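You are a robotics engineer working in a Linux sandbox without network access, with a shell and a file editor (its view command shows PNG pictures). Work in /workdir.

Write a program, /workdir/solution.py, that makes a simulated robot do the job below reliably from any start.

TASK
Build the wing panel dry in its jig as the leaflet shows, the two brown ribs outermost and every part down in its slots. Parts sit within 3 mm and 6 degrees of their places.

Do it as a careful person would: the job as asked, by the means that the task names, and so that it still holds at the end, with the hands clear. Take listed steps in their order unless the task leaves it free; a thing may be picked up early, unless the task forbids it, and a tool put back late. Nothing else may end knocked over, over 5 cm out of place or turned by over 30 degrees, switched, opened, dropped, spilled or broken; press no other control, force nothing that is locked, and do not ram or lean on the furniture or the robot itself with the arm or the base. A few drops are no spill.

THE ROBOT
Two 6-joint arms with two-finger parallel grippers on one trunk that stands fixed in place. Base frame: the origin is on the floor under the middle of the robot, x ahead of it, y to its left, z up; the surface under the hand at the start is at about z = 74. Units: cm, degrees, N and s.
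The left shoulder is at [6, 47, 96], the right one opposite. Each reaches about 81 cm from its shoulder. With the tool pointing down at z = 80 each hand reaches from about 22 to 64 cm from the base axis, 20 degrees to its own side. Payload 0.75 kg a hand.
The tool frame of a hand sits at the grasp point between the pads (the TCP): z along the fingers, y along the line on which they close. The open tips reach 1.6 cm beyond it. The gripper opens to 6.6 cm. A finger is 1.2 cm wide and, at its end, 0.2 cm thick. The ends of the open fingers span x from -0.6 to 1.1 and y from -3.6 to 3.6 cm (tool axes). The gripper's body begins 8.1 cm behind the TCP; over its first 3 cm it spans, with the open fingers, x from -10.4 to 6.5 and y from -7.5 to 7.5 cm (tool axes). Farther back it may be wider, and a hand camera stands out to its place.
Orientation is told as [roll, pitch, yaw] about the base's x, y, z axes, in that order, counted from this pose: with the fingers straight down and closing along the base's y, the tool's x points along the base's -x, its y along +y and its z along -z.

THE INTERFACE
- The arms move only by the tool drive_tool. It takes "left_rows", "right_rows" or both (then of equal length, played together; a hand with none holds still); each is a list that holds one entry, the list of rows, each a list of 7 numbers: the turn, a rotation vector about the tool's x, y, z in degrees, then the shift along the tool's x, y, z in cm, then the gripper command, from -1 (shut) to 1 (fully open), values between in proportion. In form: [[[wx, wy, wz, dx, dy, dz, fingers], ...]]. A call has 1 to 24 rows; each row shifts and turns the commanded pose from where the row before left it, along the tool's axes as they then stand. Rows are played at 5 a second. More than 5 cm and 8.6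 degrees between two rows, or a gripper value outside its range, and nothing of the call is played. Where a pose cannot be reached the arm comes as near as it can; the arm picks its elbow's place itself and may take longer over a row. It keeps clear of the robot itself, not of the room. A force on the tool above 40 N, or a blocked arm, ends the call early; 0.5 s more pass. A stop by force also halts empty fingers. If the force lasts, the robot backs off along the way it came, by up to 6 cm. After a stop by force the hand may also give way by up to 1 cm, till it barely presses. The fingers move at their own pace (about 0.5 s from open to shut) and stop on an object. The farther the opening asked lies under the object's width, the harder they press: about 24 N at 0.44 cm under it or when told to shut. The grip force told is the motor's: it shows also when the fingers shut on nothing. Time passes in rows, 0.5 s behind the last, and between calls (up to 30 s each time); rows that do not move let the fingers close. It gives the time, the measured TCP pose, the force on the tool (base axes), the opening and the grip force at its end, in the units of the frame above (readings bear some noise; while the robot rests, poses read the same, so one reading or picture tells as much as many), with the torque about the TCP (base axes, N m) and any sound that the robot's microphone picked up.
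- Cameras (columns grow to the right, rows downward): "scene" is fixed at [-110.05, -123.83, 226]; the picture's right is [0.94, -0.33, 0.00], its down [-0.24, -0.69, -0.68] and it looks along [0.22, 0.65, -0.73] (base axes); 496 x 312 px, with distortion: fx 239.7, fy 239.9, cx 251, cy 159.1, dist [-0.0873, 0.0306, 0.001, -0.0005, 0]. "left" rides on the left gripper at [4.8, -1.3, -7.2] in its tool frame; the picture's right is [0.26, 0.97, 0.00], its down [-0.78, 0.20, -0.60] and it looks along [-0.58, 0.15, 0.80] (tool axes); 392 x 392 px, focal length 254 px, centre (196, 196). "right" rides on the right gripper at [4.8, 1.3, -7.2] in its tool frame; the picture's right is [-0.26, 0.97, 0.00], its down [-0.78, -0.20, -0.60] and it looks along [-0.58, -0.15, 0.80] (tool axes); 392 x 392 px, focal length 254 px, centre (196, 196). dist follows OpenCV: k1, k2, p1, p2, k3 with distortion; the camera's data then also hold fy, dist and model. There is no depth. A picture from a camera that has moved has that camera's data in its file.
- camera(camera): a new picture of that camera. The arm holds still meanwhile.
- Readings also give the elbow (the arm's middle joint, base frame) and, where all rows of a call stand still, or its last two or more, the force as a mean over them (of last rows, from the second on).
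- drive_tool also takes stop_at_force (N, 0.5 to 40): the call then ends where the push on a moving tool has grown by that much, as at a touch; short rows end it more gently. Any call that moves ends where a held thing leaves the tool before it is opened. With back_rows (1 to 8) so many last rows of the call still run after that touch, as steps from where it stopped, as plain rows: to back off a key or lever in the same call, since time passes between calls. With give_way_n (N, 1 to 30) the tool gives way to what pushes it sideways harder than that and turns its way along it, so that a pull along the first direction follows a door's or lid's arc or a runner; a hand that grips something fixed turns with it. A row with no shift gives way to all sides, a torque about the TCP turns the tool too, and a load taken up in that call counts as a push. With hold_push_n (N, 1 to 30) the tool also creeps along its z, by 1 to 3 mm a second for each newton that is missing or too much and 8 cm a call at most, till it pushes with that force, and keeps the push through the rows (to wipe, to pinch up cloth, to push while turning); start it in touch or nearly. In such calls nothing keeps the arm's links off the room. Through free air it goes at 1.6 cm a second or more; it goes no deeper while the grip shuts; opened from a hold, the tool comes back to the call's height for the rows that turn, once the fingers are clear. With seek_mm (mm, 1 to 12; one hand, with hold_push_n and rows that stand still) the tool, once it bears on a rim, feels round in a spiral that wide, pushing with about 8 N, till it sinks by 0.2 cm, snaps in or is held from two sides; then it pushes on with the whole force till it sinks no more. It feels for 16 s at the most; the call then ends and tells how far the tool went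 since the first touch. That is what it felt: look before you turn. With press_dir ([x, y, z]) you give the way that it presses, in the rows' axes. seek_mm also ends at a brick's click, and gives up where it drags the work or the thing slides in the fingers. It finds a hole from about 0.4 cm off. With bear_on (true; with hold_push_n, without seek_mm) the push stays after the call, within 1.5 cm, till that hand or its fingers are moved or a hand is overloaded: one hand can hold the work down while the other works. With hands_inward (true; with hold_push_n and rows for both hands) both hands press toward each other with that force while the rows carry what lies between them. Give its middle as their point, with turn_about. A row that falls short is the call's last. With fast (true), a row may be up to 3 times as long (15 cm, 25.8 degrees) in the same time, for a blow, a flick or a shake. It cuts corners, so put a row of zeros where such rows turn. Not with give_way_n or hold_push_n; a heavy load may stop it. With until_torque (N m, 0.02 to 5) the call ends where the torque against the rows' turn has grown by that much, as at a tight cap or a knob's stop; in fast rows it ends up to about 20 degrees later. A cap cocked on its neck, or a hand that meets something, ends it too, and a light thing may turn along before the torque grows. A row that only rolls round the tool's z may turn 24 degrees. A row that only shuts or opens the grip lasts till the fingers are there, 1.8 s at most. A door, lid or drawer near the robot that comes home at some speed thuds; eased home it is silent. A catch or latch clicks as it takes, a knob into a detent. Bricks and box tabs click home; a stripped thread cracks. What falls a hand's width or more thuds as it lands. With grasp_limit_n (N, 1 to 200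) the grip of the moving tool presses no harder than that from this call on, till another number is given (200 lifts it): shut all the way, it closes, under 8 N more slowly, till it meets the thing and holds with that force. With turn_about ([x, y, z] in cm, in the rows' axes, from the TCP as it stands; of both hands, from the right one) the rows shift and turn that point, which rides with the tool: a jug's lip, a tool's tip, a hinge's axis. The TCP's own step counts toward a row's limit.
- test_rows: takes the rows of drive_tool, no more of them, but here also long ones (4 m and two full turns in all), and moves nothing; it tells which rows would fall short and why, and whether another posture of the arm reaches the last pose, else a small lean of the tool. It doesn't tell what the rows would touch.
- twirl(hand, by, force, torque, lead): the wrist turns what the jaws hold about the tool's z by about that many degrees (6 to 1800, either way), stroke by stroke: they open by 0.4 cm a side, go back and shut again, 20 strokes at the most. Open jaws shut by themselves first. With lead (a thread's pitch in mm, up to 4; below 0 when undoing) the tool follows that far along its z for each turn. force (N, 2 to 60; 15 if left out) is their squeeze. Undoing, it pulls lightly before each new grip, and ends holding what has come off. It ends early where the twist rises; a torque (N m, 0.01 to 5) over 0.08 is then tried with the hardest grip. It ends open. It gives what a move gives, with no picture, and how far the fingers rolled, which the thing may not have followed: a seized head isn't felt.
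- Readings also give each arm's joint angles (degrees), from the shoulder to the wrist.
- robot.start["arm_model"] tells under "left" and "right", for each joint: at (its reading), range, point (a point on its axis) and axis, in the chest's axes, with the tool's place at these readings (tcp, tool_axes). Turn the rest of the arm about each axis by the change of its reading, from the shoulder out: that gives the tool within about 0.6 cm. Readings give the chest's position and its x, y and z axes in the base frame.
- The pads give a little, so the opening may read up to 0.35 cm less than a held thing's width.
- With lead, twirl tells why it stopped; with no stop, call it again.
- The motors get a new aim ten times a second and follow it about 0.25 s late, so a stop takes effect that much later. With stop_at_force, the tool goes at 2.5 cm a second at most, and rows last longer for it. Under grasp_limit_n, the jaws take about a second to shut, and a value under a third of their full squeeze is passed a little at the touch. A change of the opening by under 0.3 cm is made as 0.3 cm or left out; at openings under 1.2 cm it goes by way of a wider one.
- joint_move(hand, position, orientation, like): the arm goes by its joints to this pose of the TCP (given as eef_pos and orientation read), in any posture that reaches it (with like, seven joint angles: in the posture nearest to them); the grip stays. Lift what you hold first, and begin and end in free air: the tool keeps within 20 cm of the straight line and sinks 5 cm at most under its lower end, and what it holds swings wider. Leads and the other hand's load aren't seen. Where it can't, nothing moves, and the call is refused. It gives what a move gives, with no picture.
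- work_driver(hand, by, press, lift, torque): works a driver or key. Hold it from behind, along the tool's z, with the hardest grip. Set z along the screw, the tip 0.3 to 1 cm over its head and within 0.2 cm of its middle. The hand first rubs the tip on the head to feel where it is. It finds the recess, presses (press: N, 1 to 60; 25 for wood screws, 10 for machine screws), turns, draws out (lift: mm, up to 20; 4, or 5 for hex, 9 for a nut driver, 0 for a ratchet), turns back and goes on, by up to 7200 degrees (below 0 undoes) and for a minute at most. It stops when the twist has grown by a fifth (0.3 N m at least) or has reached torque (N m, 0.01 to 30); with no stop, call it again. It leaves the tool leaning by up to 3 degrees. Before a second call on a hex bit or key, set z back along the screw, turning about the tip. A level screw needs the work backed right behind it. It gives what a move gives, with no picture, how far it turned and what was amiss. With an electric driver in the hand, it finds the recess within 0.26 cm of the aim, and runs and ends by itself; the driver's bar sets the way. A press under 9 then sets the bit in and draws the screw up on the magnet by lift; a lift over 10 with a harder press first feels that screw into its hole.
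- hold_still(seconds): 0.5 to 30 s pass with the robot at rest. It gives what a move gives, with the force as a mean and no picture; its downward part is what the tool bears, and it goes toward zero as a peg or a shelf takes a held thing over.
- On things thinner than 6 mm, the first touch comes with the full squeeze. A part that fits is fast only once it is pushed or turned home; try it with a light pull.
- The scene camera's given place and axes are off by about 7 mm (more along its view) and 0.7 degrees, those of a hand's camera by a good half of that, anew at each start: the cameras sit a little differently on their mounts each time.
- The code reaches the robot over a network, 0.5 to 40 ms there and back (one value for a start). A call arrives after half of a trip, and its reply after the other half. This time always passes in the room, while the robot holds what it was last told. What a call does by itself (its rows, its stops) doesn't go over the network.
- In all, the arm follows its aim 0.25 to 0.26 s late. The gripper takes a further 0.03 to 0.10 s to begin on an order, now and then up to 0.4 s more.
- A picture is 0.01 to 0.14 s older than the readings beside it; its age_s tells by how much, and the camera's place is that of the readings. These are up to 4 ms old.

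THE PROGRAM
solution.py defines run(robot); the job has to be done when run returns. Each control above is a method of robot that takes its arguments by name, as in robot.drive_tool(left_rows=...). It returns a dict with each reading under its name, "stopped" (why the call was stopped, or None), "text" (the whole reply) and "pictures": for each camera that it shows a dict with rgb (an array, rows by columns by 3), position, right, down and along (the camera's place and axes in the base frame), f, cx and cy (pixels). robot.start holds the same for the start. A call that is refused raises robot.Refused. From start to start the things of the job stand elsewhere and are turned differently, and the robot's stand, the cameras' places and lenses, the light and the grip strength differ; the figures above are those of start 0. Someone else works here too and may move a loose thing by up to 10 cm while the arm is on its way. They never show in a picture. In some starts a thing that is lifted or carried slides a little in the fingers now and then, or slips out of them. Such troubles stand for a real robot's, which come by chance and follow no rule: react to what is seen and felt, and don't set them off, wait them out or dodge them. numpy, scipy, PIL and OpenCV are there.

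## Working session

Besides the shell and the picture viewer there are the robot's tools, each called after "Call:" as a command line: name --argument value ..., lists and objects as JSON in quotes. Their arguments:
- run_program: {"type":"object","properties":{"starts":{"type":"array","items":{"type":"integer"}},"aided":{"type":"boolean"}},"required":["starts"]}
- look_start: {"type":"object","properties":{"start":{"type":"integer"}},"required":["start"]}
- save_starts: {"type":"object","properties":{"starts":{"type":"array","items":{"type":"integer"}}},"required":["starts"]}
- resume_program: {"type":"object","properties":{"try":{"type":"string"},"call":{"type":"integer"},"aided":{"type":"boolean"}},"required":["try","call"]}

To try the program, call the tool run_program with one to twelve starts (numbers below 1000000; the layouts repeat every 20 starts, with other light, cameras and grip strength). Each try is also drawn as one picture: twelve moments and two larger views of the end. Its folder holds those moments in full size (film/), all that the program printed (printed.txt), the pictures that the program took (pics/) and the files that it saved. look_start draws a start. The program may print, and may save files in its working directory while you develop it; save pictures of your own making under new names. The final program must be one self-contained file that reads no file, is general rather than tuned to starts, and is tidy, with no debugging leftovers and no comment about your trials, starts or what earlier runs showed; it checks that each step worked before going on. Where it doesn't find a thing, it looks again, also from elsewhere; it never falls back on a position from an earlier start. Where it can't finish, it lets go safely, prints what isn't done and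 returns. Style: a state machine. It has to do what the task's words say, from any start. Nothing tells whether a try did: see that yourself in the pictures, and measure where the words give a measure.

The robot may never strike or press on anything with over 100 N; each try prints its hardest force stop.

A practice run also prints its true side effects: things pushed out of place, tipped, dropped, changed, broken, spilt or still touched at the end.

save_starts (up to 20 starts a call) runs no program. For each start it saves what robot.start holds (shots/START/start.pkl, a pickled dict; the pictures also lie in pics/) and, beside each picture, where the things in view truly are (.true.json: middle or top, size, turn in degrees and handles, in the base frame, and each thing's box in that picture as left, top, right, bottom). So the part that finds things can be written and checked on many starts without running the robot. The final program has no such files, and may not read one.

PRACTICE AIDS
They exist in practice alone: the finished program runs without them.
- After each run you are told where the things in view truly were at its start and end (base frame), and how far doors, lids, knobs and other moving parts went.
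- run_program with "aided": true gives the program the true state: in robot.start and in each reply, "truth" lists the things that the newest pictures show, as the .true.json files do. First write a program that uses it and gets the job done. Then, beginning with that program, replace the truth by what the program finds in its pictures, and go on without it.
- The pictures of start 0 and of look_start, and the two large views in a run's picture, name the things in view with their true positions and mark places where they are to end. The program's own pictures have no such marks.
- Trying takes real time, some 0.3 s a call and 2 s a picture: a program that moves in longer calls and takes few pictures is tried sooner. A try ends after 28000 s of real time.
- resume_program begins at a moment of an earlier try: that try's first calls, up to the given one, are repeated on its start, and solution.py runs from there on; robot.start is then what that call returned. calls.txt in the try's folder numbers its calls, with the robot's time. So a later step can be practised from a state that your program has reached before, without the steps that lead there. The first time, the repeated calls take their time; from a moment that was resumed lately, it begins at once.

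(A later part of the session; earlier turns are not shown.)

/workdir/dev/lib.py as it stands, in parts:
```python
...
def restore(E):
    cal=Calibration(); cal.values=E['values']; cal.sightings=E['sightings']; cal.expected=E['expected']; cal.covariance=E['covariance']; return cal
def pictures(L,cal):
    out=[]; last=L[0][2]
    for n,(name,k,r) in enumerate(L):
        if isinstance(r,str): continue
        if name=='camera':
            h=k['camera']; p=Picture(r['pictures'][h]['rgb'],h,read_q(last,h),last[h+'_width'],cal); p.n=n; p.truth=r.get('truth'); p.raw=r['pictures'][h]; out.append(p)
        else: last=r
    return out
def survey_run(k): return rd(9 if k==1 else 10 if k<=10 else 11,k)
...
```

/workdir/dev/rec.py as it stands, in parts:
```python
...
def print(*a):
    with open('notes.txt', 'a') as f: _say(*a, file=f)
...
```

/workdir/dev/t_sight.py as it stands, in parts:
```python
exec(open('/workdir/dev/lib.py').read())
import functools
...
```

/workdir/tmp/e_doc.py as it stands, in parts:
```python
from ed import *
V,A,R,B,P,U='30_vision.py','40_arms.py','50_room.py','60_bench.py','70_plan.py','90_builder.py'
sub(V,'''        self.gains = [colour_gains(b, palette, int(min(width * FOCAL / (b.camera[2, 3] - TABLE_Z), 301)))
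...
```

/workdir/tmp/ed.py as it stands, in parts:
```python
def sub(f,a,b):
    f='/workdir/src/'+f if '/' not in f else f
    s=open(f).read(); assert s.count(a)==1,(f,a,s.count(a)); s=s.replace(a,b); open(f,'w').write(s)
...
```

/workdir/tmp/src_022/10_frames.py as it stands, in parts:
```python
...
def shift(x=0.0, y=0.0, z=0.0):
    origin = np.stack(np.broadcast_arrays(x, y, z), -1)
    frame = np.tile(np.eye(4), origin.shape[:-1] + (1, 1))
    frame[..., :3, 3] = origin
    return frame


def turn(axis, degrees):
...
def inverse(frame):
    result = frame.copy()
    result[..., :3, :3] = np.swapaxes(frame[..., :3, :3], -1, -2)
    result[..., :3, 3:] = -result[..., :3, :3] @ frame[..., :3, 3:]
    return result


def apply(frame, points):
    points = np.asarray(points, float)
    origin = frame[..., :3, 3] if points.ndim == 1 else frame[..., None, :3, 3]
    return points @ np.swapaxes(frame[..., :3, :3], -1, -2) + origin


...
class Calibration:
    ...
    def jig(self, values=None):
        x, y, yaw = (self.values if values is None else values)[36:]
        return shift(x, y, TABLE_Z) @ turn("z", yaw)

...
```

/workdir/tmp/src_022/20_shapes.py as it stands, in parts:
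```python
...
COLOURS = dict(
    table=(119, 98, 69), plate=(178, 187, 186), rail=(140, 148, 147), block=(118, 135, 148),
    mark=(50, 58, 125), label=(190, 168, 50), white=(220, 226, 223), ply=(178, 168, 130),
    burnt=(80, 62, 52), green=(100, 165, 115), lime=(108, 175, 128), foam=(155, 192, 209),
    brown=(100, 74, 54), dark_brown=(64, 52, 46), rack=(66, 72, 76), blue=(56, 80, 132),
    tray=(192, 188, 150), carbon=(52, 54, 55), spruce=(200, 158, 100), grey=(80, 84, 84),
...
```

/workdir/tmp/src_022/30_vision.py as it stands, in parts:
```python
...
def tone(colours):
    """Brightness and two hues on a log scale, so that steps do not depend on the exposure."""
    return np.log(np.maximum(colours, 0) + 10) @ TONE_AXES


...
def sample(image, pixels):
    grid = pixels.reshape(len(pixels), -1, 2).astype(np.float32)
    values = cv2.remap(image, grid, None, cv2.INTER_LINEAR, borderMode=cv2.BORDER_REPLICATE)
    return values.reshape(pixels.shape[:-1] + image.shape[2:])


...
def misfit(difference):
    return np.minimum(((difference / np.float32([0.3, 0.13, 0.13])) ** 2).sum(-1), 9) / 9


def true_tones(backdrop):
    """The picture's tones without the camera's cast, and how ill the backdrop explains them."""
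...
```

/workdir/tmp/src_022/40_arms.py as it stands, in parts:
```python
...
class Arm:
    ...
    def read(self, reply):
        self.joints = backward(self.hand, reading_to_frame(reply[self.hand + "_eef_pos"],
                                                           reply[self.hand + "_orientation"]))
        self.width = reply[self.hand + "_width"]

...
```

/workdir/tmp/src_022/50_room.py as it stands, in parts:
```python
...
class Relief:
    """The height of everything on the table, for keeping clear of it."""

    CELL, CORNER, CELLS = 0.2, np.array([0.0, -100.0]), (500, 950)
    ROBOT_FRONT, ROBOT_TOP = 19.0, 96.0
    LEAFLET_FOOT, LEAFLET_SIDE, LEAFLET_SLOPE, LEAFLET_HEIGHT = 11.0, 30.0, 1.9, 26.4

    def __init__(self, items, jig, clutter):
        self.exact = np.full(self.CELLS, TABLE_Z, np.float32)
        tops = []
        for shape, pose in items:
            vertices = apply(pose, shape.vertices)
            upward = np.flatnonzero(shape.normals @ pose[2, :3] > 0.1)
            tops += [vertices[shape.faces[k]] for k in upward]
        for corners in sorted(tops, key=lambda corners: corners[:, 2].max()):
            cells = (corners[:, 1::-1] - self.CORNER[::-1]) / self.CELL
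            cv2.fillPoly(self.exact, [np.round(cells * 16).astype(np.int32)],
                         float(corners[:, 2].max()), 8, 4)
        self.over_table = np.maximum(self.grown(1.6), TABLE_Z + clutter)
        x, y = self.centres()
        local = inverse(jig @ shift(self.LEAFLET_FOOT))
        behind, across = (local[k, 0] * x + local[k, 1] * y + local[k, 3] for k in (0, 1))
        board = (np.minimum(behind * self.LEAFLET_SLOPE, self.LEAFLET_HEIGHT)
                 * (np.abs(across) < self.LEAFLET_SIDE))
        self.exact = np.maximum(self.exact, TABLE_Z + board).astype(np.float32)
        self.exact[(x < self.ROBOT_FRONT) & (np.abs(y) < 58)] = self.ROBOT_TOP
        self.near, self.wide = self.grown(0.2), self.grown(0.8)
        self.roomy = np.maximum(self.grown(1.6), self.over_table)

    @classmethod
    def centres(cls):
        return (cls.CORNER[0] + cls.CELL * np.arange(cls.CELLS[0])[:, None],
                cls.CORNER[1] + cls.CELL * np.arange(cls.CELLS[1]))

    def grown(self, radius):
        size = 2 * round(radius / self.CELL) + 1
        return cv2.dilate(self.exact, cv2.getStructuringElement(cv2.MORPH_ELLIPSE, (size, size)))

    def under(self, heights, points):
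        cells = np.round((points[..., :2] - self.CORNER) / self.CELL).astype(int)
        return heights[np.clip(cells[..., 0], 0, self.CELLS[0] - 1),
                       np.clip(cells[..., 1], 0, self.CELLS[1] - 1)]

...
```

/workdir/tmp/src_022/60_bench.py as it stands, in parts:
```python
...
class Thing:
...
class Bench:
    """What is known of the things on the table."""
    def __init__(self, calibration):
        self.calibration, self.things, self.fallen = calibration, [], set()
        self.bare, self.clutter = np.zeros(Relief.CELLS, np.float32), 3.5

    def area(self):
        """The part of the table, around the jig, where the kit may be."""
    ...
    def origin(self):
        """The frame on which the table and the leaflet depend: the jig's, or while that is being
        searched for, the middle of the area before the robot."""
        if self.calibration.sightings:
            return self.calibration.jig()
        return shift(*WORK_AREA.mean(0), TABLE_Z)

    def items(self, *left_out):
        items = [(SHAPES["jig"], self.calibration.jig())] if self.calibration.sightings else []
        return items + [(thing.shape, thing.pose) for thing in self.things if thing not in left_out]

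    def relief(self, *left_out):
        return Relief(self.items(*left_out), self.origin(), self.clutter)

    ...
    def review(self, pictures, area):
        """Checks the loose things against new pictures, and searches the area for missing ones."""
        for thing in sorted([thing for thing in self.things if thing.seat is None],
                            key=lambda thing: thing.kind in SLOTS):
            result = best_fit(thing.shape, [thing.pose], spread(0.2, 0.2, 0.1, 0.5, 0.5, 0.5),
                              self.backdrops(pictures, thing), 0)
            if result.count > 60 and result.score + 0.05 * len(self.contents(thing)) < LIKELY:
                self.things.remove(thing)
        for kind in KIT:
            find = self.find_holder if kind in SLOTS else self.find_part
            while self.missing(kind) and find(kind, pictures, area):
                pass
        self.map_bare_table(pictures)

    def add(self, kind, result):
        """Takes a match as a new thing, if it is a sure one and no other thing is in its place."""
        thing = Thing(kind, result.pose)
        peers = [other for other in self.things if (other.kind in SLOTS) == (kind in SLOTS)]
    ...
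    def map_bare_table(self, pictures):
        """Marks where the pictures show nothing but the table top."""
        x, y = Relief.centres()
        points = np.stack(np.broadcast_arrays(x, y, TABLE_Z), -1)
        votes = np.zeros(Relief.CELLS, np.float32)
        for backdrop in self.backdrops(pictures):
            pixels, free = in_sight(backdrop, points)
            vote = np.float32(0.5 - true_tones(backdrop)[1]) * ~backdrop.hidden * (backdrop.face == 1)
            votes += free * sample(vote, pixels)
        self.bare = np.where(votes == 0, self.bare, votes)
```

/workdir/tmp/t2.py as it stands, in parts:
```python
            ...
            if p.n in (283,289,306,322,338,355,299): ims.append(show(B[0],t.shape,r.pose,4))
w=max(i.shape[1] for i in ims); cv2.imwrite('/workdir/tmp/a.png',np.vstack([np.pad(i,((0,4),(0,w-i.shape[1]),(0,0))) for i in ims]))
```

```bash
cd /workdir && cat src/30_vision.py | sed -n 1,250p
```

```text
# ---------------------------------------------------------------- vision

SIZE, FOCAL, MIDDLE, NEAR = 392, 254.4, 195.5, 0.8
RAY = ((np.arange(SIZE) - MIDDLE) / FOCAL).astype(np.float32)
TONE_AXES = np.array([[1 / 3, 1 / 3, 1 / 3], [1.2, 0, -1.2], [-1, 2, -1]], np.float32).T
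SHAPE_ERROR, SHARP_FROM = 0.04, 4.0
Fit = namedtuple("Fit", "pose score count covariance")


def project(points):
    return points[..., :2] / np.maximum(points[..., 2:], 1e-3) * FOCAL + MIDDLE


def tone(colours):
    """Brightness and two hues on a log scale, so that steps do not depend on the exposure."""
    return np.log(np.maximum(colours, 0) + 10) @ TONE_AXES


def shade(upness):
    return 0.47 + 0.53 * np.clip(upness, -0.3, 1)


def sample(image, pixels):
    grid = pixels.reshape(len(pixels), -1, 2).astype(np.float32)
    values = cv2.remap(image, grid, None, cv2.INTER_LINEAR, borderMode=cv2.BORDER_REPLICATE)
    return values.reshape(pixels.shape[:-1] + image.shape[2:])


def clip_near(corners):
    kept = []
    for a, b in zip(corners, np.roll(corners, -1, 0)):
        if a[2] >= NEAR:
            kept.append(a)
        if (a[2] >= NEAR) != (b[2] >= NEAR):
            kept.append(a + (b - a) * (NEAR - a[2]) / (b[2] - a[2]))
    return np.array(kept)


def finger_mask(mount, opening, margin):
    """The pixels that the hand's own fingers may cover."""
    mask = np.zeros((SIZE, SIZE), np.uint8)
    for points in np.split(both_fingers(FINGER_POINTS, opening), 2):
        points = apply(inverse(mount), points[points[:, 2] > -5.6])
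        hull = cv2.convexHull(np.round(project(points[points[:, 2] > NEAR])).astype(np.int32))
        cv2.fillPoly(mask, [hull], 1)
        cv2.polylines(mask, [hull], True, 1, 2 * margin + 1)
    return mask > 0


class Picture:
    def __init__(self, rgb, hand, joints, opening, calibration):
        self.rgb, self.intruders, self.correction = np.asarray(rgb, np.float32), [], np.eye(4)
        self.hand, self.joints, self.opening, self.calibration = hand, joints, opening, calibration

    @property
    def camera(self):
        return self.calibration.camera(self.hand, self.joints) @ self.correction

    def hidden(self):
        margin = 5 if self.calibration.count(self.hand) > 3 else 16
        return finger_mask(self.calibration.mount(self.hand), self.opening, margin)


class Drawing:
    """What a picture would show of some shapes."""

    def __init__(self, picture, items=()):
        self.picture, self.hidden = picture, picture.hidden()
        self.camera = picture.camera
        self.nearness = np.zeros((SIZE, SIZE), np.float32)
        self.face = np.zeros((SIZE, SIZE), np.int32)
        self.planes, self.colours, self.upness = [np.zeros(3)], [np.full(3, 110, np.float32)], [0.0]
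        for shape, pose in items:
            self.draw(shape, pose)

    def with_shape(self, shape, pose):
        other = object.__new__(Drawing)
        other.picture, other.hidden, other.camera = self.picture, self.hidden, self.camera
        other.nearness, other.face = self.nearness.copy(), self.face.copy()
        other.planes, other.colours, other.upness = self.planes[:], self.colours[:], self.upness[:]
        other.draw(shape, pose)
        return other

    def draw(self, shape, pose):
        local = inverse(self.camera) @ pose
        vertices = apply(local, shape.vertices)
        normals = shape.normals @ local[:3, :3].T
        offsets = (normals * vertices[shape.anchors]).sum(1)
        upness = shape.normals @ pose[2, :3]
        colours = shape.colours * shade(upness)[:, None].astype(np.float32)
        for k in np.flatnonzero(offsets < -1e-6):
            corners = vertices[shape.faces[k]]
            if corners[:, 2].min() < NEAR:
                corners = clip_near(corners)
                if len(corners) < 3:
                    continue
            pixels = project(corners)
            x0, y0 = np.maximum(np.floor(pixels.min(0)), 0).astype(int)
            x1, y1 = np.minimum(np.ceil(pixels.max(0)) + 1, SIZE).astype(int)
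            if x1 <= x0 or y1 <= y0:
                continue
            cover = np.zeros((y1 - y0, x1 - x0), np.uint8)
            cv2.fillPoly(cover, [np.round((pixels - (x0, y0)) * 16).astype(np.int32)], 1, 8, 4)
            plane = (normals[k] / offsets[k]).astype(np.float32)
            nearness = np.minimum(plane[0] * RAY[x0:x1] + (plane[1] * RAY[y0:y1] + plane[2])[:, None],
                                  np.float32(1 / corners[:, 2].min()))
            window = np.s_[y0:y1, x0:x1]
            front = (cover > 0) & (nearness > self.nearness[window])
            self.nearness[window][front] = nearness[front]
            self.face[window][front] = len(self.planes)
            self.planes.append(plane)
            self.colours.append(colours[k])
            self.upness.append(upness[k])

    def image(self):
        return np.array(self.colours)[self.face]

    def visible_edges(self, shape, pose, step=3.5):
        """Points on the shape's edges, if it were added: place, edge, normal, the step in tone
        across them, and by how much shadows and sheen may lower or raise that step."""
        points, edges, normals = edge_points(shape, inverse(self.camera) @ pose, step)
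        if not len(points):
            return points, edges, normals, np.zeros((0, 3)), np.zeros((0, 2))
        drawing, pixels = self.with_shape(shape, pose), project(points)
        sides = pixels[:, None] + np.array([-1, 1])[:, None] * normals[:, None] * 1.2
        x, y = np.moveaxis(np.clip(np.round(sides).astype(int), 0, SIZE - 1), -1, 0)
        faces = drawing.face[y, x]
        own = faces >= len(self.planes)
        behind = ((np.array(drawing.planes)[faces] * points[:, None]).sum(2) - 1) * points[:, 2:]
        tones = tone(sample(cv2.GaussianBlur(drawing.image(), (0, 0), 0.7),
                            pixels[:, None] + np.array([-1.5, 1.5])[:, None] * normals[:, None]))
        steps = tones[:, 1] - tones[:, 0]
        keep = (own.any(1) & (behind < 0.06).any(1) & ~self.hidden[y, x].any(1)
                & (np.abs(pixels - MIDDLE) < MIDDLE - 4).all(1) & (norm(steps) > 0.12)
                & (norm(points) > SHARP_FROM))
        sideways = 1 - np.clip(np.array(drawing.upness)[faces], 0, 1)
        darker, brighter = 0.08 + np.maximum(0.45 * ~own, 0.15 * sideways), 0.08 + 0.4 * sideways
        slack = darker[:, ::-1] + brighter
        return points[keep], edges[keep], normals[keep], steps[keep], slack[keep]


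def edge_points(shape, local, step):
    """Points at even pixel steps along the creases and outlines that lie within the picture."""
    vertices = apply(local, shape.vertices)
    facing = (shape.normals @ local[:3, :3].T * vertices[shape.anchors]).sum(1) < 0
    facing = facing[shape.edge_faces].sum(1)
    a, b = vertices[shape.edges[(facing == 1) | (facing == 2) & ~shape.gentle].T]
    first, last, slope = np.zeros(len(a)), np.ones(len(a)), MIDDLE / FOCAL
    for plane in ((0, 0, 1, -NEAR), (1, 0, slope, 0), (-1, 0, slope, 0),
                  (0, 1, slope, 0), (0, -1, slope, 0)):
        at_a, at_b = a @ plane[:3] + plane[3], b @ plane[:3] + plane[3]
        crossing = at_a / np.where(at_a == at_b, 1e-9, at_a - at_b)
        first = np.where(at_a < 0, np.maximum(first, np.where(at_b < 0, 2, crossing)), first)
        last = np.where(at_b < 0, np.minimum(last, crossing), last)
    a, b = a + first[:, None] * (b - a), a + last[:, None] * (b - a)
    run = project(b) - project(a)
    length = np.where(last > first, norm(run), 0)
    counts = np.where(length > 1.8, np.maximum(1, (length - 1) // step), 0).astype(int)
    edge = np.repeat(np.arange(len(a)), counts)
    share = (np.arange(len(edge)) - (np.cumsum(counts) - counts)[edge] + 0.5) / counts[edge]
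    a, b, run = a[edge], b[edge], run[edge] / length[edge, None]
    share = share * a[:, 2] / (share * a[:, 2] + (1 - share) * b[:, 2])
    return a + share[:, None] * (b - a), edge, run[:, ::-1] * [-1, 1]


def find_steps(rgb, pixels, normals, expected, slack, radius):
    """Looks across each edge for its step in tone. Gives, for each pixel of the way, how alike
    the step there is, and the offsets and likenesses of the three best steps."""
    line = pixels[:, None] + np.arange(-radius - 2.5, radius + 3)[:, None] * normals[:, None]
    along = (normals[:, ::-1] * [1, -1])[:, None]
    profile = sum(sample(rgb, line + side * along) for side in (-1.2, 0, 1.2)) / 3
    tones = tone(profile)
    steps = tones[:, 4:-1] - tones[:, 1:-4]
    wanted = np.repeat(expected[:, None], steps.shape[1], 1)
    wanted[..., 0] += np.clip(steps[..., 0] - wanted[..., 0], -slack[:, :1], slack[:, 1:])
    likeness = 2 * (steps * wanted).sum(2) / ((steps ** 2 + wanted ** 2).sum(2) + 0.012)
    likeness = np.clip(likeness, 0, 1) ** 4
    slope = norm(profile[:, 2:-1] - profile[:, 1:-2] + 0.5 * (profile[:, 3:] - profile[:, :-3]))
    before, here, after = slope[:, :-2], slope[:, 1:-1], slope[:, 2:]
    peak = (here >= before) & (here > after)
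    offsets = np.arange(-radius, radius + 1) + peak * 0.5 * (before - after) / np.minimum(
        before - 2 * here + after, -1e-6)
    best = np.argsort(-likeness * peak, 1)[:, :3]
    return (likeness, np.take_along_axis(offsets, best, 1),
            np.take_along_axis(likeness * peak, best, 1))


def measure_edges(shape, pose, backdrops, radius):
    """For all visible edge points: how many share their edge, pixels per cm, pixels per twist
    of the shape, and the steps found."""
    rows = []
    for backdrop in backdrops:
        points, edges, normals, *looks = backdrop.visible_edges(shape, pose)
        if len(points):
            to_shape = inverse(pose) @ backdrop.camera
            gradient = np.c_[normals, -(normals * points[:, :2]).sum(1) / points[:, 2]]
            gradient = gradient * FOCAL / points[:, 2:] @ to_shape[:3, :3].T
            motion = np.c_[gradient, np.radians(np.cross(apply(to_shape, points), gradient))]
            rows.append((np.bincount(edges)[edges], FOCAL / points[:, 2], motion,
                         *find_steps(backdrop.picture.rgb, project(points), normals, *looks, radius)))
    return [np.concatenate(column) for column in zip(*rows)]


def best_jump(motion, likeness, covariance, radius):
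    """The twist, drawn from the covariance, that brings most edges onto their steps."""
    likeness = cv2.dilate(likeness.astype(np.float32), np.ones((1, 3)))
    likeness = cv2.GaussianBlur(likeness, (9, 1), radius / 15)
    chosen = RANDOM.permutation(len(motion))[:400]
    root, best = np.linalg.cholesky(covariance), np.zeros(6)
    for scale in (0.9, 0.45, 0.2, 0.1):
        twists = np.r_[[best], best + scale * RANDOM.standard_normal((2500, 6)) @ root.T]
        moved = np.round(twists @ motion[chosen].T).astype(int)
        found = likeness[chosen, np.clip(moved + radius, 0, 2 * radius)] * (np.abs(moved) < radius)
        best = twists[found.mean(1).argmax()]
    return best


def fit(shape, guess, covariance, backdrops, radius=0):
    """Moves a shape from the guess onto the edges in the pictures. The covariance, in the
    shape's axes, says how far it may be off; with a radius (pixels) it first searches that far."""
    pose, stiffness = guess, np.linalg.inv(covariance)
    if radius:
        edges = measure_edges(shape, pose, backdrops, radius)
        if edges:
            pose = pose @ from_twist(best_jump(edges[2], edges[3], covariance, radius))
    for reach, sharpness in ((10, 3.0), (5, 1.4), (4, 0.7), (4, 0.6))[radius == 0:]:
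        edges = measure_edges(shape, pose, backdrops, reach)
        if not edges or len(edges[0]) < 8:
            return Fit(guess, 0.0, 0, covariance)
        sharing, scale, motion, _, offsets, likeness = edges
        twist, so_far = np.zeros(6), twist_between(guess, pose)
        for width in np.geomspace(max(sharpness, reach / 3), sharpness, 6):
            widths = np.maximum(width, SHAPE_ERROR * scale)[:, None]
            weights = likeness * np.exp(-0.5 * ((offsets - (motion @ twist)[:, None]) / widths) ** 2)
            total = weights.sum(1)
            trust = total / (total + 0.08) / (max(width, 1) ** 2 + sharing * (SHAPE_ERROR * scale) ** 2)
            aim = (weights * offsets).sum(1) / (total + 1e-9)
            information = motion.T @ (motion * trust[:, None])
            twist = np.linalg.solve(information + stiffness,
                                    motion.T @ (trust * aim) - stiffness @ so_far)
        pose = pose @ from_twist(twist)
    return Fit(pose, weights.max(1).mean(), len(motion), np.linalg.inv(information + stiffness))


def misfit(difference):
    return np.minimum(((difference / np.float32([0.3, 0.13, 0.13])) ** 2).sum(-1), 9) / 9


def true_tones(backdrop):
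    """The picture's tones without the camera's cast, and how ill the backdrop explains them."""
```

```bash
cd /workdir && ls dev; cat mk; cat dev/rec.py dev/watch.py; ls runs | tail -30; sed -n 790,812p runs/022_start126/calls.txt | cut -c1-200
```

```text
ba.py
cases.py
col.py
drop.py
fit0.py
fric.py
kerr.py
kerr2.py
kerr3.py
lib.py
m.py
mk_ends.py
models0.py
offline.py
ov.py
par
rec.py
resume.py
t1.py
t2.py
t3.py
t_a.py
t_abs.py
t_abss.py
t_ax.py
t_axs.py
t_cal.py
t_ck.py
t_cks.py
t_col.py
t_col2.py
t_e.py
t_ends.py
t_ends2.py
t_find.py
t_h.py
t_jig.py
t_leaf.py
t_len.py
t_plan.py
t_reg.py
t_reg2.py
t_regs.py
t_replay.py
t_sc.py
t_score.py
t_scs.py
t_sight.py
t_te.py
t_tube.py
t_v.py
t_x.py
vis0.py
watch.py
#!/bin/sh
# ./mk dev|final
cd /workdir
if [ "$1" = final ]; then cat src/*.py > solution.py; else cat src/*.py dev/rec.py dev/watch.py $2 > solution.py; fi
python3 -m py_compile solution.py && wc -l solution.py


# ---- development only
import pickle as _pickle, time as _time, traceback as _tb
_say = print
def print(*a):
    with open('notes.txt', 'a') as f: _say(*a, file=f)
class _Recorder:
    def __init__(s, robot):
        s.r = robot; s.start = robot.start; s.Refused = robot.Refused; s.n = 0; s.clock = 0
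        s.f = open('log.pkl', 'wb'); _pickle.dump(('start', {}, robot.start), s.f)
    def __getattr__(s, name):
        def call(**k):
            try: r = getattr(s.r, name)(**k)
            except s.Refused as e:
                _pickle.dump((name, k, str(e)), s.f); print('REFUSED', name, e); raise
            s.n += 1; s.clock = r.get('clock', s.clock)
            _pickle.dump((name, k, r), s.f); s.f.flush()
            if r.get('stopped'): print('  STOPPED', s.n, r['stopped'])
            return r
        return call
_plain_run = run
def run(robot):
    rec = _Recorder(robot); b = Builder(rec); np.set_printoptions(suppress=True, precision=2, linewidth=200)
    if 'watch' in globals(): watch(b, rec)
    try: b.run()
    except Exception: print(_tb.format_exc()); _say(_tb.format_exc()[-700:])
    _say('seated', sum(t.seat is not None for t in b.bench.things), 'troubles', open('notes.txt').read().count('TROUBLE'), b.reason, 'calls', rec.n, 'clock', rec.clock, 'cpu', round(_time.process_time()))
    _pickle.dump(dict(values=b.calibration.values, sightings=b.calibration.sightings, expected=b.calibration.expected, covariance=b.calibration.covariance,
                      things=[(t.kind, t.pose) for t in b.bench.things], bare=b.bench.bare.astype(np.float16)), open('end.pkl', 'wb'))


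def watch(b, rec):
    g = globals(); snaps = []
    def wrap(cls, name, after):
        plain = getattr(cls, name)
        def w(s, *a, **k):
            r = plain(s, *a, **k); after(s, r, *a, **k); return r
        w.__name__ = name; setattr(cls, name, w)
    def attitude(t): return f'{t.middle} up {t.pose[2,:3]} heading {heading(t.pose):.0f}'
    def state(name):
        plain = getattr(Builder, name)
        def w(s, *a):
            t, p = s.thing, s.grip
            print(f'[{rec.n}] {name}' + (f' {t.kind} {p.arm.hand} cost {s.plan.cost:.1f} lean {np.degrees(np.arccos(-p.frame[2,2])):.0f} at {(p.frame@FINGERTIP)[:3,3]} {attitude(t)}' if name == 'approach' else
                  f' {t.kind} {s.pressure[0].hand} way {s.pressure[2]} z {s.pressure[1][:3,2]}' if name == 'press' else ''))
            snaps.append(dict(n=rec.n, state=name, values=s.calibration.values.copy(), things=[(x.kind, x.pose.copy(), None if x.seat is None else x.seat.copy(), x.examined) for x in s.bench.things],
                              index=s.bench.things.index(t) if t in s.bench.things else None, hand=p and p.arm.hand, grasp=p.frame if s.held else None, width=p and p.width, target=s.target, seat=s.seat,
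                              arms={h: (a.trim.copy(), a.command.copy(), a.opening) for h, a in s.arms.items()}, areas=list(s.areas), fallen=set(s.bench.fallen), bare=s.bench.bare.astype(np.float16) if name == 'survey' else None))
            _pickle.dump(snaps, open('snaps.pkl', 'wb'))
            before = set(s.bench.things)
            try: r = plain(s, *a)
            except Interrupted as e: print('   INTERRUPTED', e); raise
            if name == 'pick': print('   width', round(p.arm.width, 2), 'grasp', twist_between(p.frame @ FINGERTIP, s.grip.frame @ FINGERTIP))
            if name in ('aim', 'hold_out'): print('   in hand', twist_between(p.frame @ FINGERTIP, s.grip.frame @ FINGERTIP), 'width', round(p.arm.width, 2))
            if name in ('inspect', 'scrutinise'): print('  ', 'SEAT' if s.seat is not None else 'rest', s.target[:3, 3], 'OK' if t.seat is not None else '')
            if name == 'examine': print('   examined', t.kind, attitude(t))
            if name == 'survey':
                print('   missing', {k: s.bench.missing(k) for k in KIT if s.bench.missing(k)})
                for x in s.bench.things:
                    if before and x not in before: print('   found', x.kind, attitude(x))
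            return r
        w.__name__ = name; setattr(Builder, name, w)
    for name in ('find_jig calibrate survey examine approach pick carry hold_out take_over aim insert release inspect scrutinise recover finish press check give_up set_down').split(): state(name)
    wrap(Builder, 'trouble', lambda s, r, reason, state: print('   TROUBLE', s.troubles, reason))
    def located(s, r, pictures, guesses, *a):
        thing = s.thing
        if r.count: print('   located', thing.kind, round(float(r.score), 2), r.count, twist_between(guesses[0], r.pose), 'max', np.abs(apply(r.pose, thing.shape.vertices) - apply(guesses[0], thing.shape.vertices)).max(0))
    wrap(Builder, 'locate', located)
    for name in ('match_standing', 'match_fallen'):
        wrap(Bench, name, lambda s, r, kind, *a, name=name: s.fallen and r.count and print('  ', name, kind, round(float(r.score), 2), r.count, apply(r.pose, SHAPES[kind].centre), r.pose[2, :3]))
    def moved(s, r, goals, touching=False):
        if snaps and snaps[-1]['state'] in ('pick', 'insert', 'take_over', 'press'):
            goal = s.calibration.tool(s.hand, goals[-1]); t = twist_between(goal @ FINGERTIP, s.tool @ FINGERTIP)
            print(f'     {rec.n} z {(goal@FINGERTIP)[2,3]:.2f} miss', goal[:3, :3] @ t[:3], goal[:3, :3] @ t[3:])
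    wrap(Arm, 'glide', moved)
    if 'meddle' in g: meddle(b, rec)
020_start108
020_start109
020_start110
020_start111
021_start112
021_start113
021_start114
021_start115
021_start116
021_start117
021_start118
021_start119
021_start120
021_start121
021_start122
021_start123
022_start124
022_start125
022_start126
022_start127
022_start128
022_start129
022_start130
022_start131
022_start132
022_start133
022_start134
022_start135
023_start126
024_start126
790 1712.8 s drive_tool
791 1712.8 s camera
792 1744.5 s drive_tool
793 1744.5 s camera
794 1746.2 s drive_tool
795 1746.2 s camera
796 1750.5 s drive_tool
797 1750.5 s camera
798 1782.7 s drive_tool
799 1782.7 s camera
800 1787.0 s drive_tool
801 1787.0 s camera
802 1789.5 s drive_tool
803 1789.5 s camera
804 1824.9 s drive_tool
805 1829.2 s drive_tool
806 1829.2 s camera
807 1832.1 s drive_tool
808 1832.2 s camera
809 1837.7 s drive_tool
810 1840.6 s drive_tool
811 1840.6 s camera
812 1875.1 s drive_tool
```

```bash
cd /workdir && sed -n 250,300p src/30_vision.py; cat dev/resume.py; cat dev/t_leaf.py; sed -n 775,792p runs/022_start126/calls.txt; cat runs/024_start126/printed.txt runs/023_start126/printed.txt | cut -c1-300 | head -40; ls runs/024_start126
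```

```text
    """The picture's tones without the camera's cast, and how ill the backdrop explains them."""
    seen = tone(cv2.GaussianBlur(backdrop.picture.rgb, (0, 0), 0.8))
    error = seen - tone(backdrop.image())
    usable = error[~backdrop.hidden & (backdrop.face > 0)][::23]
    if not len(usable):
        return seen, misfit(error)
    trials = usable[RANDOM.integers(len(usable), size=200)]
    support = (1 - misfit(1.5 * (usable[None] - trials[:, None]))).sum(1)
    support *= np.exp(-0.5 * ((trials / [0.35, 0.2, 0.2]) ** 2).sum(1))
    cast = usable[misfit(usable - trials[support.argmax()]) < 0.3].mean(0)
    return seen - cast, misfit(error - cast)


def colour_gains(backdrop, colours, width):
    """For each colour, how much better than the backdrop it explains each pixel.
    Even areas much wider than width (pixels), and all beyond the table, count for nothing."""
    seen, unexplained = true_tones(backdrop)
    gains = []
    for colour in colours:
        gain = (unexplained - misfit(seen - tone(np.float32(colour)))) * ~backdrop.hidden
        wide = cv2.morphologyEx(cv2.blur(gain, (3, 3)), cv2.MORPH_OPEN, np.ones((width, width)))
        gains.append((gain - np.maximum(wide, 0)) * (backdrop.face > 0))
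    return np.array(gains, np.float32)


def in_sight(backdrop, points):
    """The pixels of some points, and whether they lie within the picture and behind no shape."""
    seen = apply(inverse(backdrop.camera), points).astype(np.float32)
    pixels = project(seen)
    return pixels, ((np.abs(pixels - MIDDLE) < MIDDLE).all(-1) & (seen[..., 2] > NEAR)
                    & (sample(backdrop.nearness, pixels) * (seen[..., 2] - 0.6) < 1))


def edge_support(shape, pose, backdrops, stretch=1.0):
    """For points on the edges of a strip: their places along it, the numbers of their edges,
    and how clearly the pictures show them."""
    rows = [(np.zeros(0), np.zeros(0, int), np.zeros(0))]
    for k, backdrop in enumerate(backdrops):
        points, edges, normals, *looks = backdrop.visible_edges(shape, pose * [1, stretch, 1, 1], 1.0)
        if len(points):
            _, offsets, likeness = find_steps(backdrop.picture.rgb, project(points), normals, *looks, 4)
            rows.append((apply(inverse(pose) @ backdrop.camera, points)[:, 1],
                         edges * len(backdrops) + k,
                         (likeness * np.exp(-0.5 * (offsets / 2) ** 2)).max(1)))
    return map(np.concatenate, zip(*rows))


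def face_support(shape, pose, backdrop, along):
    """For places along a strip and beyond its ends: how well the picture there matches the
    strip's own faces next to the nearer end, in pixels for each cm."""
    toward = apply(inverse(pose), backdrop.camera[:3, 3]) * [1, 0, 1]


def resume(b, rec, run, start, state, n):
    d = f'/workdir/runs/{run:03d}_start{start}/'; E = _pickle.load(open(d + 'end.pkl', 'rb'))
    s = [s for s in _pickle.load(open(d + 'snaps.pkl', 'rb')) if s['n'] == n and s['state'] == state][0]
    cal = b.calibration; cal.values = s['values']; cal.sightings = E['sightings']; cal.expected = E['expected']; cal.covariance = E['covariance']
    b.bench.bare = E['bare'].astype(np.float32)
    same = lambda seat: None if seat is None else [x for st in STEPS for x in st.seats if np.allclose(x, seat)][0]
    for kind, pose, seat, ex in s['things']:
        t = Thing(kind, pose); t.examined = ex; t.seat = same(seat); b.bench.things.append(t)
    for h, a in b.arms.items(): a.trim, a.command, a.opening = s['arms'][h]; a.in_step = True
    b.step = next((st for st in STEPS if b.free_seats(st)), None)
    b.bench.fallen = s['fallen']; b.areas = s['areas']; b.seat = same(s['seat']); b.target = s['target']; b.plan = True
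    if s['index'] is not None: b.thing = b.bench.things[s['index']]
    if s['hand']: b.grip = Grip(b.arms[s['hand']], s['grasp'], s['width'])
    if s['grasp'] is not None: b.held = True; b.plan = Plan(b.thing, b.free_seats(b.step), list(b.arms.values()), b.bench, 0)
from lib import *
ims=[]
for k in range(20):
    L,E=survey_run(k); cal=restore(E); P=pictures(L,cal)
    xs=np.arange(30,8,-0.2); ys=np.arange(42,-42,-0.2)
    X,Y=np.meshgrid(xs,ys,indexing='ij'); pts=apply(cal.jig(),np.stack([X,Y,0*X],-1).reshape(-1,3)).reshape(X.shape+(3,))
    acc=np.zeros(X.shape+(3,)); W=np.zeros(X.shape)
    for p in P:
        s=apply(inverse(p.camera),pts.reshape(-1,3)).reshape(pts.shape); px=project(s); ok=(np.abs(px-MIDDLE)<MIDDLE).all(-1)&(s[...,2]>1)
        ok&=sample(np.float32(p.hidden()),px)<0.1
        w=ok*((p.camera[2,3]-74)/norm(s))**4/norm(s)**2
        acc+=w[...,None]*sample(p.rgb,px); W+=w
    im=(acc/(W[...,None]+1e-12))[...,::-1].astype(np.uint8).copy()
    for x in (15,20): cv2.line(im,(0,int((30-x)*5)),(420,int((30-x)*5)),(0,0,255),1)
    for y in (-30,0,30): cv2.line(im,(int((42-y)*5),0),(int((42-y)*5),300),(0,255,0),1)
    cv2.putText(im,f'{k} {cal.jig()[0,3]:.0f} {cal.jig()[1,3]:.0f}',(2,12),0,0.45,(0,255,255),1)
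    ims.append(im)
ims.append(0*im)
cv2.imwrite('tmp/a.png',np.vstack([np.hstack(ims[i:i+3]) for i in range(0,21,3)]))
775 1629.0 s camera
776 1631.3 s drive_tool
777 1631.3 s camera
778 1633.6 s drive_tool
779 1633.6 s camera
780 1665.5 s drive_tool
781 1665.6 s camera
782 1667.5 s drive_tool
783 1667.5 s camera
784 1673.0 s drive_tool
785 1673.0 s camera
786 1705.6 s drive_tool
787 1705.6 s camera
788 1710.7 s drive_tool
789 1710.7 s camera
790 1712.8 s drive_tool
791 1712.8 s camera
792 1744.5 s drive_tool
clock: 1412.6
left_eef_pos: [34.3, 55.31, 102.24]
left_orientation: [-3.0, -0.2, -0.6]
left_wrist_force: [1.3, -0.5, -0.9]
left_torque: [-0.03, -0.01, 0.07]
left_width: 6.6
left_finger_force: 0.0
left_joint angles: [-18.3, -11.1, 0.0, 109.5, 2.9, 82.5, -19.4]
left_elbow: [6.09, 47.01, 126.6]
right_eef_pos: [58.8, -21.78, 82.57]
right_orientation: [0.2, 9.8, -88.3]
right_wrist_force: [-10.2, -3.9, 0.4]
right_torque: [-0.06, -0.01, 0.05]
right_width: 3.65
right_finger_force: 24.5
right_joint angles: [22.4, 54.3, 0.0, 48.1, 9.5, 74.1, 108.4]
right_elbow: [31.69, -36.4, 108.7]
right joints allow a turn about the tool's z of: [60.0, -280.0]
chest position: [-0.0, -0.01, 96.0]
chest axes: [[1.0, 0.0, 0.0], [0.0, 1.0, 0.0], [0.0, 0.0, 1.0]]
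stopped None
[{'name': 'trailing edge strip', 'centre': [58.8, -18.5, 81.7], 'size': [30.6, 3.8, 1.3], 'yaw': -90.0, 'tilt': 0, 'foot_top_z': [81.0, 82.4]}]
[{'name': 'trailing edge strip', 'centre': [58.8, -18.5, 81.7], 'size': [30.6, 3.8, 1.3], 'yaw': -90.0, 'tilt': 0, 'foot_top_z': [81.0, 82.4]}]
clock: 1410.5
left_eef_pos: [34.31, 55.31, 102.24]
left_orientation: [-3.0, -0.2, -0.6]
left_wrist_force: [1.4, -0.5, -0.9]
left_torque: [-0.03, -0.01, 0.07]
left_width: 6.6
left_finger_force: 0.0
left_joint angles: [-18.3, -11.1, 0.0, 109.5, 2.9, 82.5, -19.4]
left_elbow: [6.09, 47.01, 126.6]
right_eef_pos: [51.04, -26.22, 96.86]
right_orientation: [0.4, 9.9, -91.3]
right_wrist_force: [-6.9, -2.5, -1.6]
right_torque: [-0.08, 0.02, -0.06]
right_width: 3.65
right_finger_force: 24.5
right_joint angles: [21.2, 25.6, 0.0, 72.0, 9.2, 78.4, 110.9]
right_elbow: [23.09, -40.4, 120.5]
calls.txt
film
film.png
pics
printed.txt
solution.py
```

```bash
cd /workdir && cat > tmp/e40.py <<'E'
from ed import *
sub('50_room','''    LEAFLET_FOOT, LEAFLET_SIDE, LEAFLET_SLOPE, LEAFLET_HEIGHT = 11.0, 30.0, 1.9, 26.4

    def __init__(self, items, jig, clutter):''','''    LEAFLET_SIDE, LEAFLET_SLOPE, LEAFLET_HEIGHT = 30.0, 1.9, 26.4

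    def __init__(self, items, leaflet_foot, clutter):''')
sub('50_room','local = inverse(jig @ shift(self.LEAFLET_FOOT))','local = inverse(leaflet_foot)')
sub('50_room','''    def under(self, heights, points):
        cells = np.round((points[..., :2] - self.CORNER) / self.CELL).astype(int)
        return heights[np.clip(cells[..., 0], 0, self.CELLS[0] - 1),
                       np.clip(cells[..., 1], 0, self.CELLS[1] - 1)]''','''    @classmethod
    def under(cls, heights, points):
        cells = np.round((points[..., :2] - cls.CORNER) / cls.CELL).astype(int)
        return heights[np.clip(cells[..., 0], 0, cls.CELLS[0] - 1),
                       np.clip(cells[..., 1], 0, cls.CELLS[1] - 1)]''')
sub('60_bench','''        self.bare, self.clutter = np.zeros(Relief.CELLS, np.float32), 3.5
''','''        self.bare, self.clutter = np.zeros(Relief.CELLS, np.float32), 3.5
        self.leaflet_x = 11.0  # right behind the jig, unless it is seen to stand farther back
''')
sub('60_bench','return Relief(self.items(*left_out), self.origin(), self.clutter)','return Relief(self.items(*left_out), self.origin() @ shift(self.leaflet_x), self.clutter)')
sub('60_bench','''        self.map_bare_table(pictures)

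''','''        self.map_bare_table(pictures)
        if self.fallen:
            self.measure_leaflet()

''')
sub('60_bench','''            vote = np.float32(0.5 - true_tones(backdrop)[1]) * ~backdrop.hidden * (backdrop.face == 1)
            votes += free * sample(vote, pixels)
        self.bare = np.where(votes == 0, self.bare, votes)
''','''            vote = 0.5 - misfit(true_tones(backdrop)[0] - tone(np.float32(COLOURS["table"])))
            votes += free * sample(np.float32(vote) * ~backdrop.hidden * (backdrop.face <= 1), pixels)
        self.bare = np.where(votes == 0, self.bare, votes)

    def measure_leaflet(self):
        """The leaflet stands behind the last line along the jig on which the table is bare."""
        xs, ys = np.arange(self.leaflet_x, 20, 0.5), np.arange(-24, 24, 0.5)
        lines = np.stack(np.broadcast_arrays(xs[:, None], ys, 0), -1)
        votes = Relief.under(self.bare, apply(self.origin(), lines))
        bare = ((votes > 0).mean(1) > 0.5) & ((votes < 0).mean(1) < 0.1)
        self.leaflet_x = (xs[bare] - 1).max(initial=self.leaflet_x)
''')
E
cat tmp/ed.py; cd tmp && python3 e40.py && cd .. && sed -n 1,60p src/10_frames.py
```

```text
def sub(f,a,b):
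    f='/workdir/src/'+f if '/' not in f else f
    s=open(f).read(); assert s.count(a)==1,(f,a,s.count(a)); s=s.replace(a,b); open(f,'w').write(s)
def between(f,a,b,new):
    f='/workdir/src/'+f if '/' not in f else f
    s=open(f).read(); assert s.count(a)==1,(f,a,s.count(a)); i=s.index(a); j=s.index(b,i+1); open(f,'w').write(s[:i]+new+s[j:])Traceback (most recent call last):
  File "/workdir/tmp/e40.py", line 2, in <module>
    sub('50_room','''    LEAFLET_FOOT, LEAFLET_SIDE, LEAFLET_SLOPE, LEAFLET_HEIGHT = 11.0, 30.0, 1.9, 26.4
    ~~~^^^^^^^^^^^^^^^^^^^^^^^^^^^^^^^^^^^^^^^^^^^^^^^^^^^^^^^^^^^^^^^^^^^^^^^^^^^^^^^^^^^^^^^^^^^^^^^^^^^
    
    
        def __init__(self, items, jig, clutter):''','''    LEAFLET_SIDE, LEAFLET_SLOPE, LEAFLET_HEIGHT = 30.0, 1.9, 26.4
        ^^^^^^^^^^^^^^^^^^^^^^^^^^^^^^^^^^^^^^^^^^^^^^^^^^^^^^^^^^^^^^^^^^^^^^^^^^^^^^^^^^^^^^^^^^^^^^^^^^^^^^^^^^^^^^^^
    
    
        def __init__(self, items, leaflet_foot, clutter):''')
        ^^^^^^^^^^^^^^^^^^^^^^^^^^^^^^^^^^^^^^^^^^^^^^^^^^^^^
  File "/workdir/tmp/ed.py", line 3, in sub
    s=open(f).read(); assert s.count(a)==1,(f,a,s.count(a)); s=s.replace(a,b); open(f,'w').write(s)
      ~~~~^^^
FileNotFoundError: [Errno 2] No such file or directory: '/workdir/src/50_room'
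```

```bash
cd /workdir/tmp && sed -i "s/'50_room'/'50_room.py'/; s/'60_bench'/'60_bench.py'/" e40.py && python3 e40.py && cd .. && cat > dev/t_foot.py <<'E'
exec(open('/workdir/dev/lib.py').read())
TRUE={0:(83.5,-3.7,-82),1:(75.7,-28.4,-86),4:(73.6,4.5,-88),6:(80.4,-9.1,-84),7:(74,-4.2,-94),8:(82.9,-3.3,-99),10:(79.4,3.6,-94),11:(73.2,-13.8,-91),12:(82.2,-4.4,-87),14:(79.1,-0.9,-84),16:(79.7,7.4,-99),18:(79.5,-7.4,-91),19:(86.1,-0.8,-96)}
ims=[]
for k in range(20):
    L,E=survey_run(k); cal=restore(E); P=pictures(L,cal)
    b=Bench(cal); b.things=[Thing(kind,pose) for kind,pose in E['things']]
    b.map_bare_table(P[-10:]); b.measure_leaflet(); a=b.leaflet_x
    b.leaflet_x=11.; b.map_bare_table(P); b.measure_leaflet()
    txt=''
    if k in TRUE:
        x,y,yaw=TRUE[k]; c=apply(inverse(cal.jig())@shift(x,y,74)@turn('z',yaw+90),[[-9.65,-21,0],[-9.65,21,0]]); txt=c[:,:2].ravel()
    print(k,a,b.leaflet_x,txt)
    X,Y=np.meshgrid(np.arange(30,8,-0.2),np.arange(42,-42,-0.2),indexing='ij')
    v=Relief.under(b.bare,apply(cal.jig(),np.stack([X,Y,0*X],-1)))
    im=np.zeros(v.shape+(3,),np.uint8); im[v>0]=(60,140,60); im[v<0]=(200,200,200)
    r=int((30-b.leaflet_x)*5); im[r]=(0,0,255)
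    cv2.putText(im,str(k),(2,12),0,0.45,(0,0,255),1); ims.append(np.pad(im,((0,3),(0,3),(0,0))))
ims.append(0*ims[0])
cv2.imwrite('/workdir/tmp/a.png',np.vstack([np.hstack(ims[i:i+3]) for i in range(0,21,3)]))
E
python3 dev/t_foot.py
```

```text
0 14.5 14.5 [ 20.42 -26.57  14.22  14.97]
1 13.0 13.0 [ 16.11 -32.17  13.56   9.75]
2 15.0 15.5 
3 11.0 11.0 
4 11.0 11.0 [ 13.35 -12.87  11.67  29.1 ]
5 15.0 15.0 
6 17.0 17.5 [ 21.41 -13.24  17.37  28.56]
7 11.0 11.0 [ 11.64 -20.71  14.44  21.19]
8 13.5 13.5 [ 13.73 -14.27  20.34  27.21]
9 14.0 18.5 
10 16.0 16.5 [ 17.19 -17.89  19.9   24.02]
11 11.0 11.0 [ 11.47 -21.27  12.25  20.72]
12 14.5 14.5 [ 17.58 -23.03  15.62  18.93]
13 14.0 13.5 
14 15.0 15.0 [ 20.18 -14.49  15.81  27.29]
15 15.0 14.0 
16 11.0 15.0 [16.22 -8.79 23.03 32.65]
17 18.5 18.5 
18 17.0 17.0 [ 18.07 -24.89  18.97  17.1 ]
19 17.5 17.5 [ 18.2  -11.63  22.33  30.17]
```

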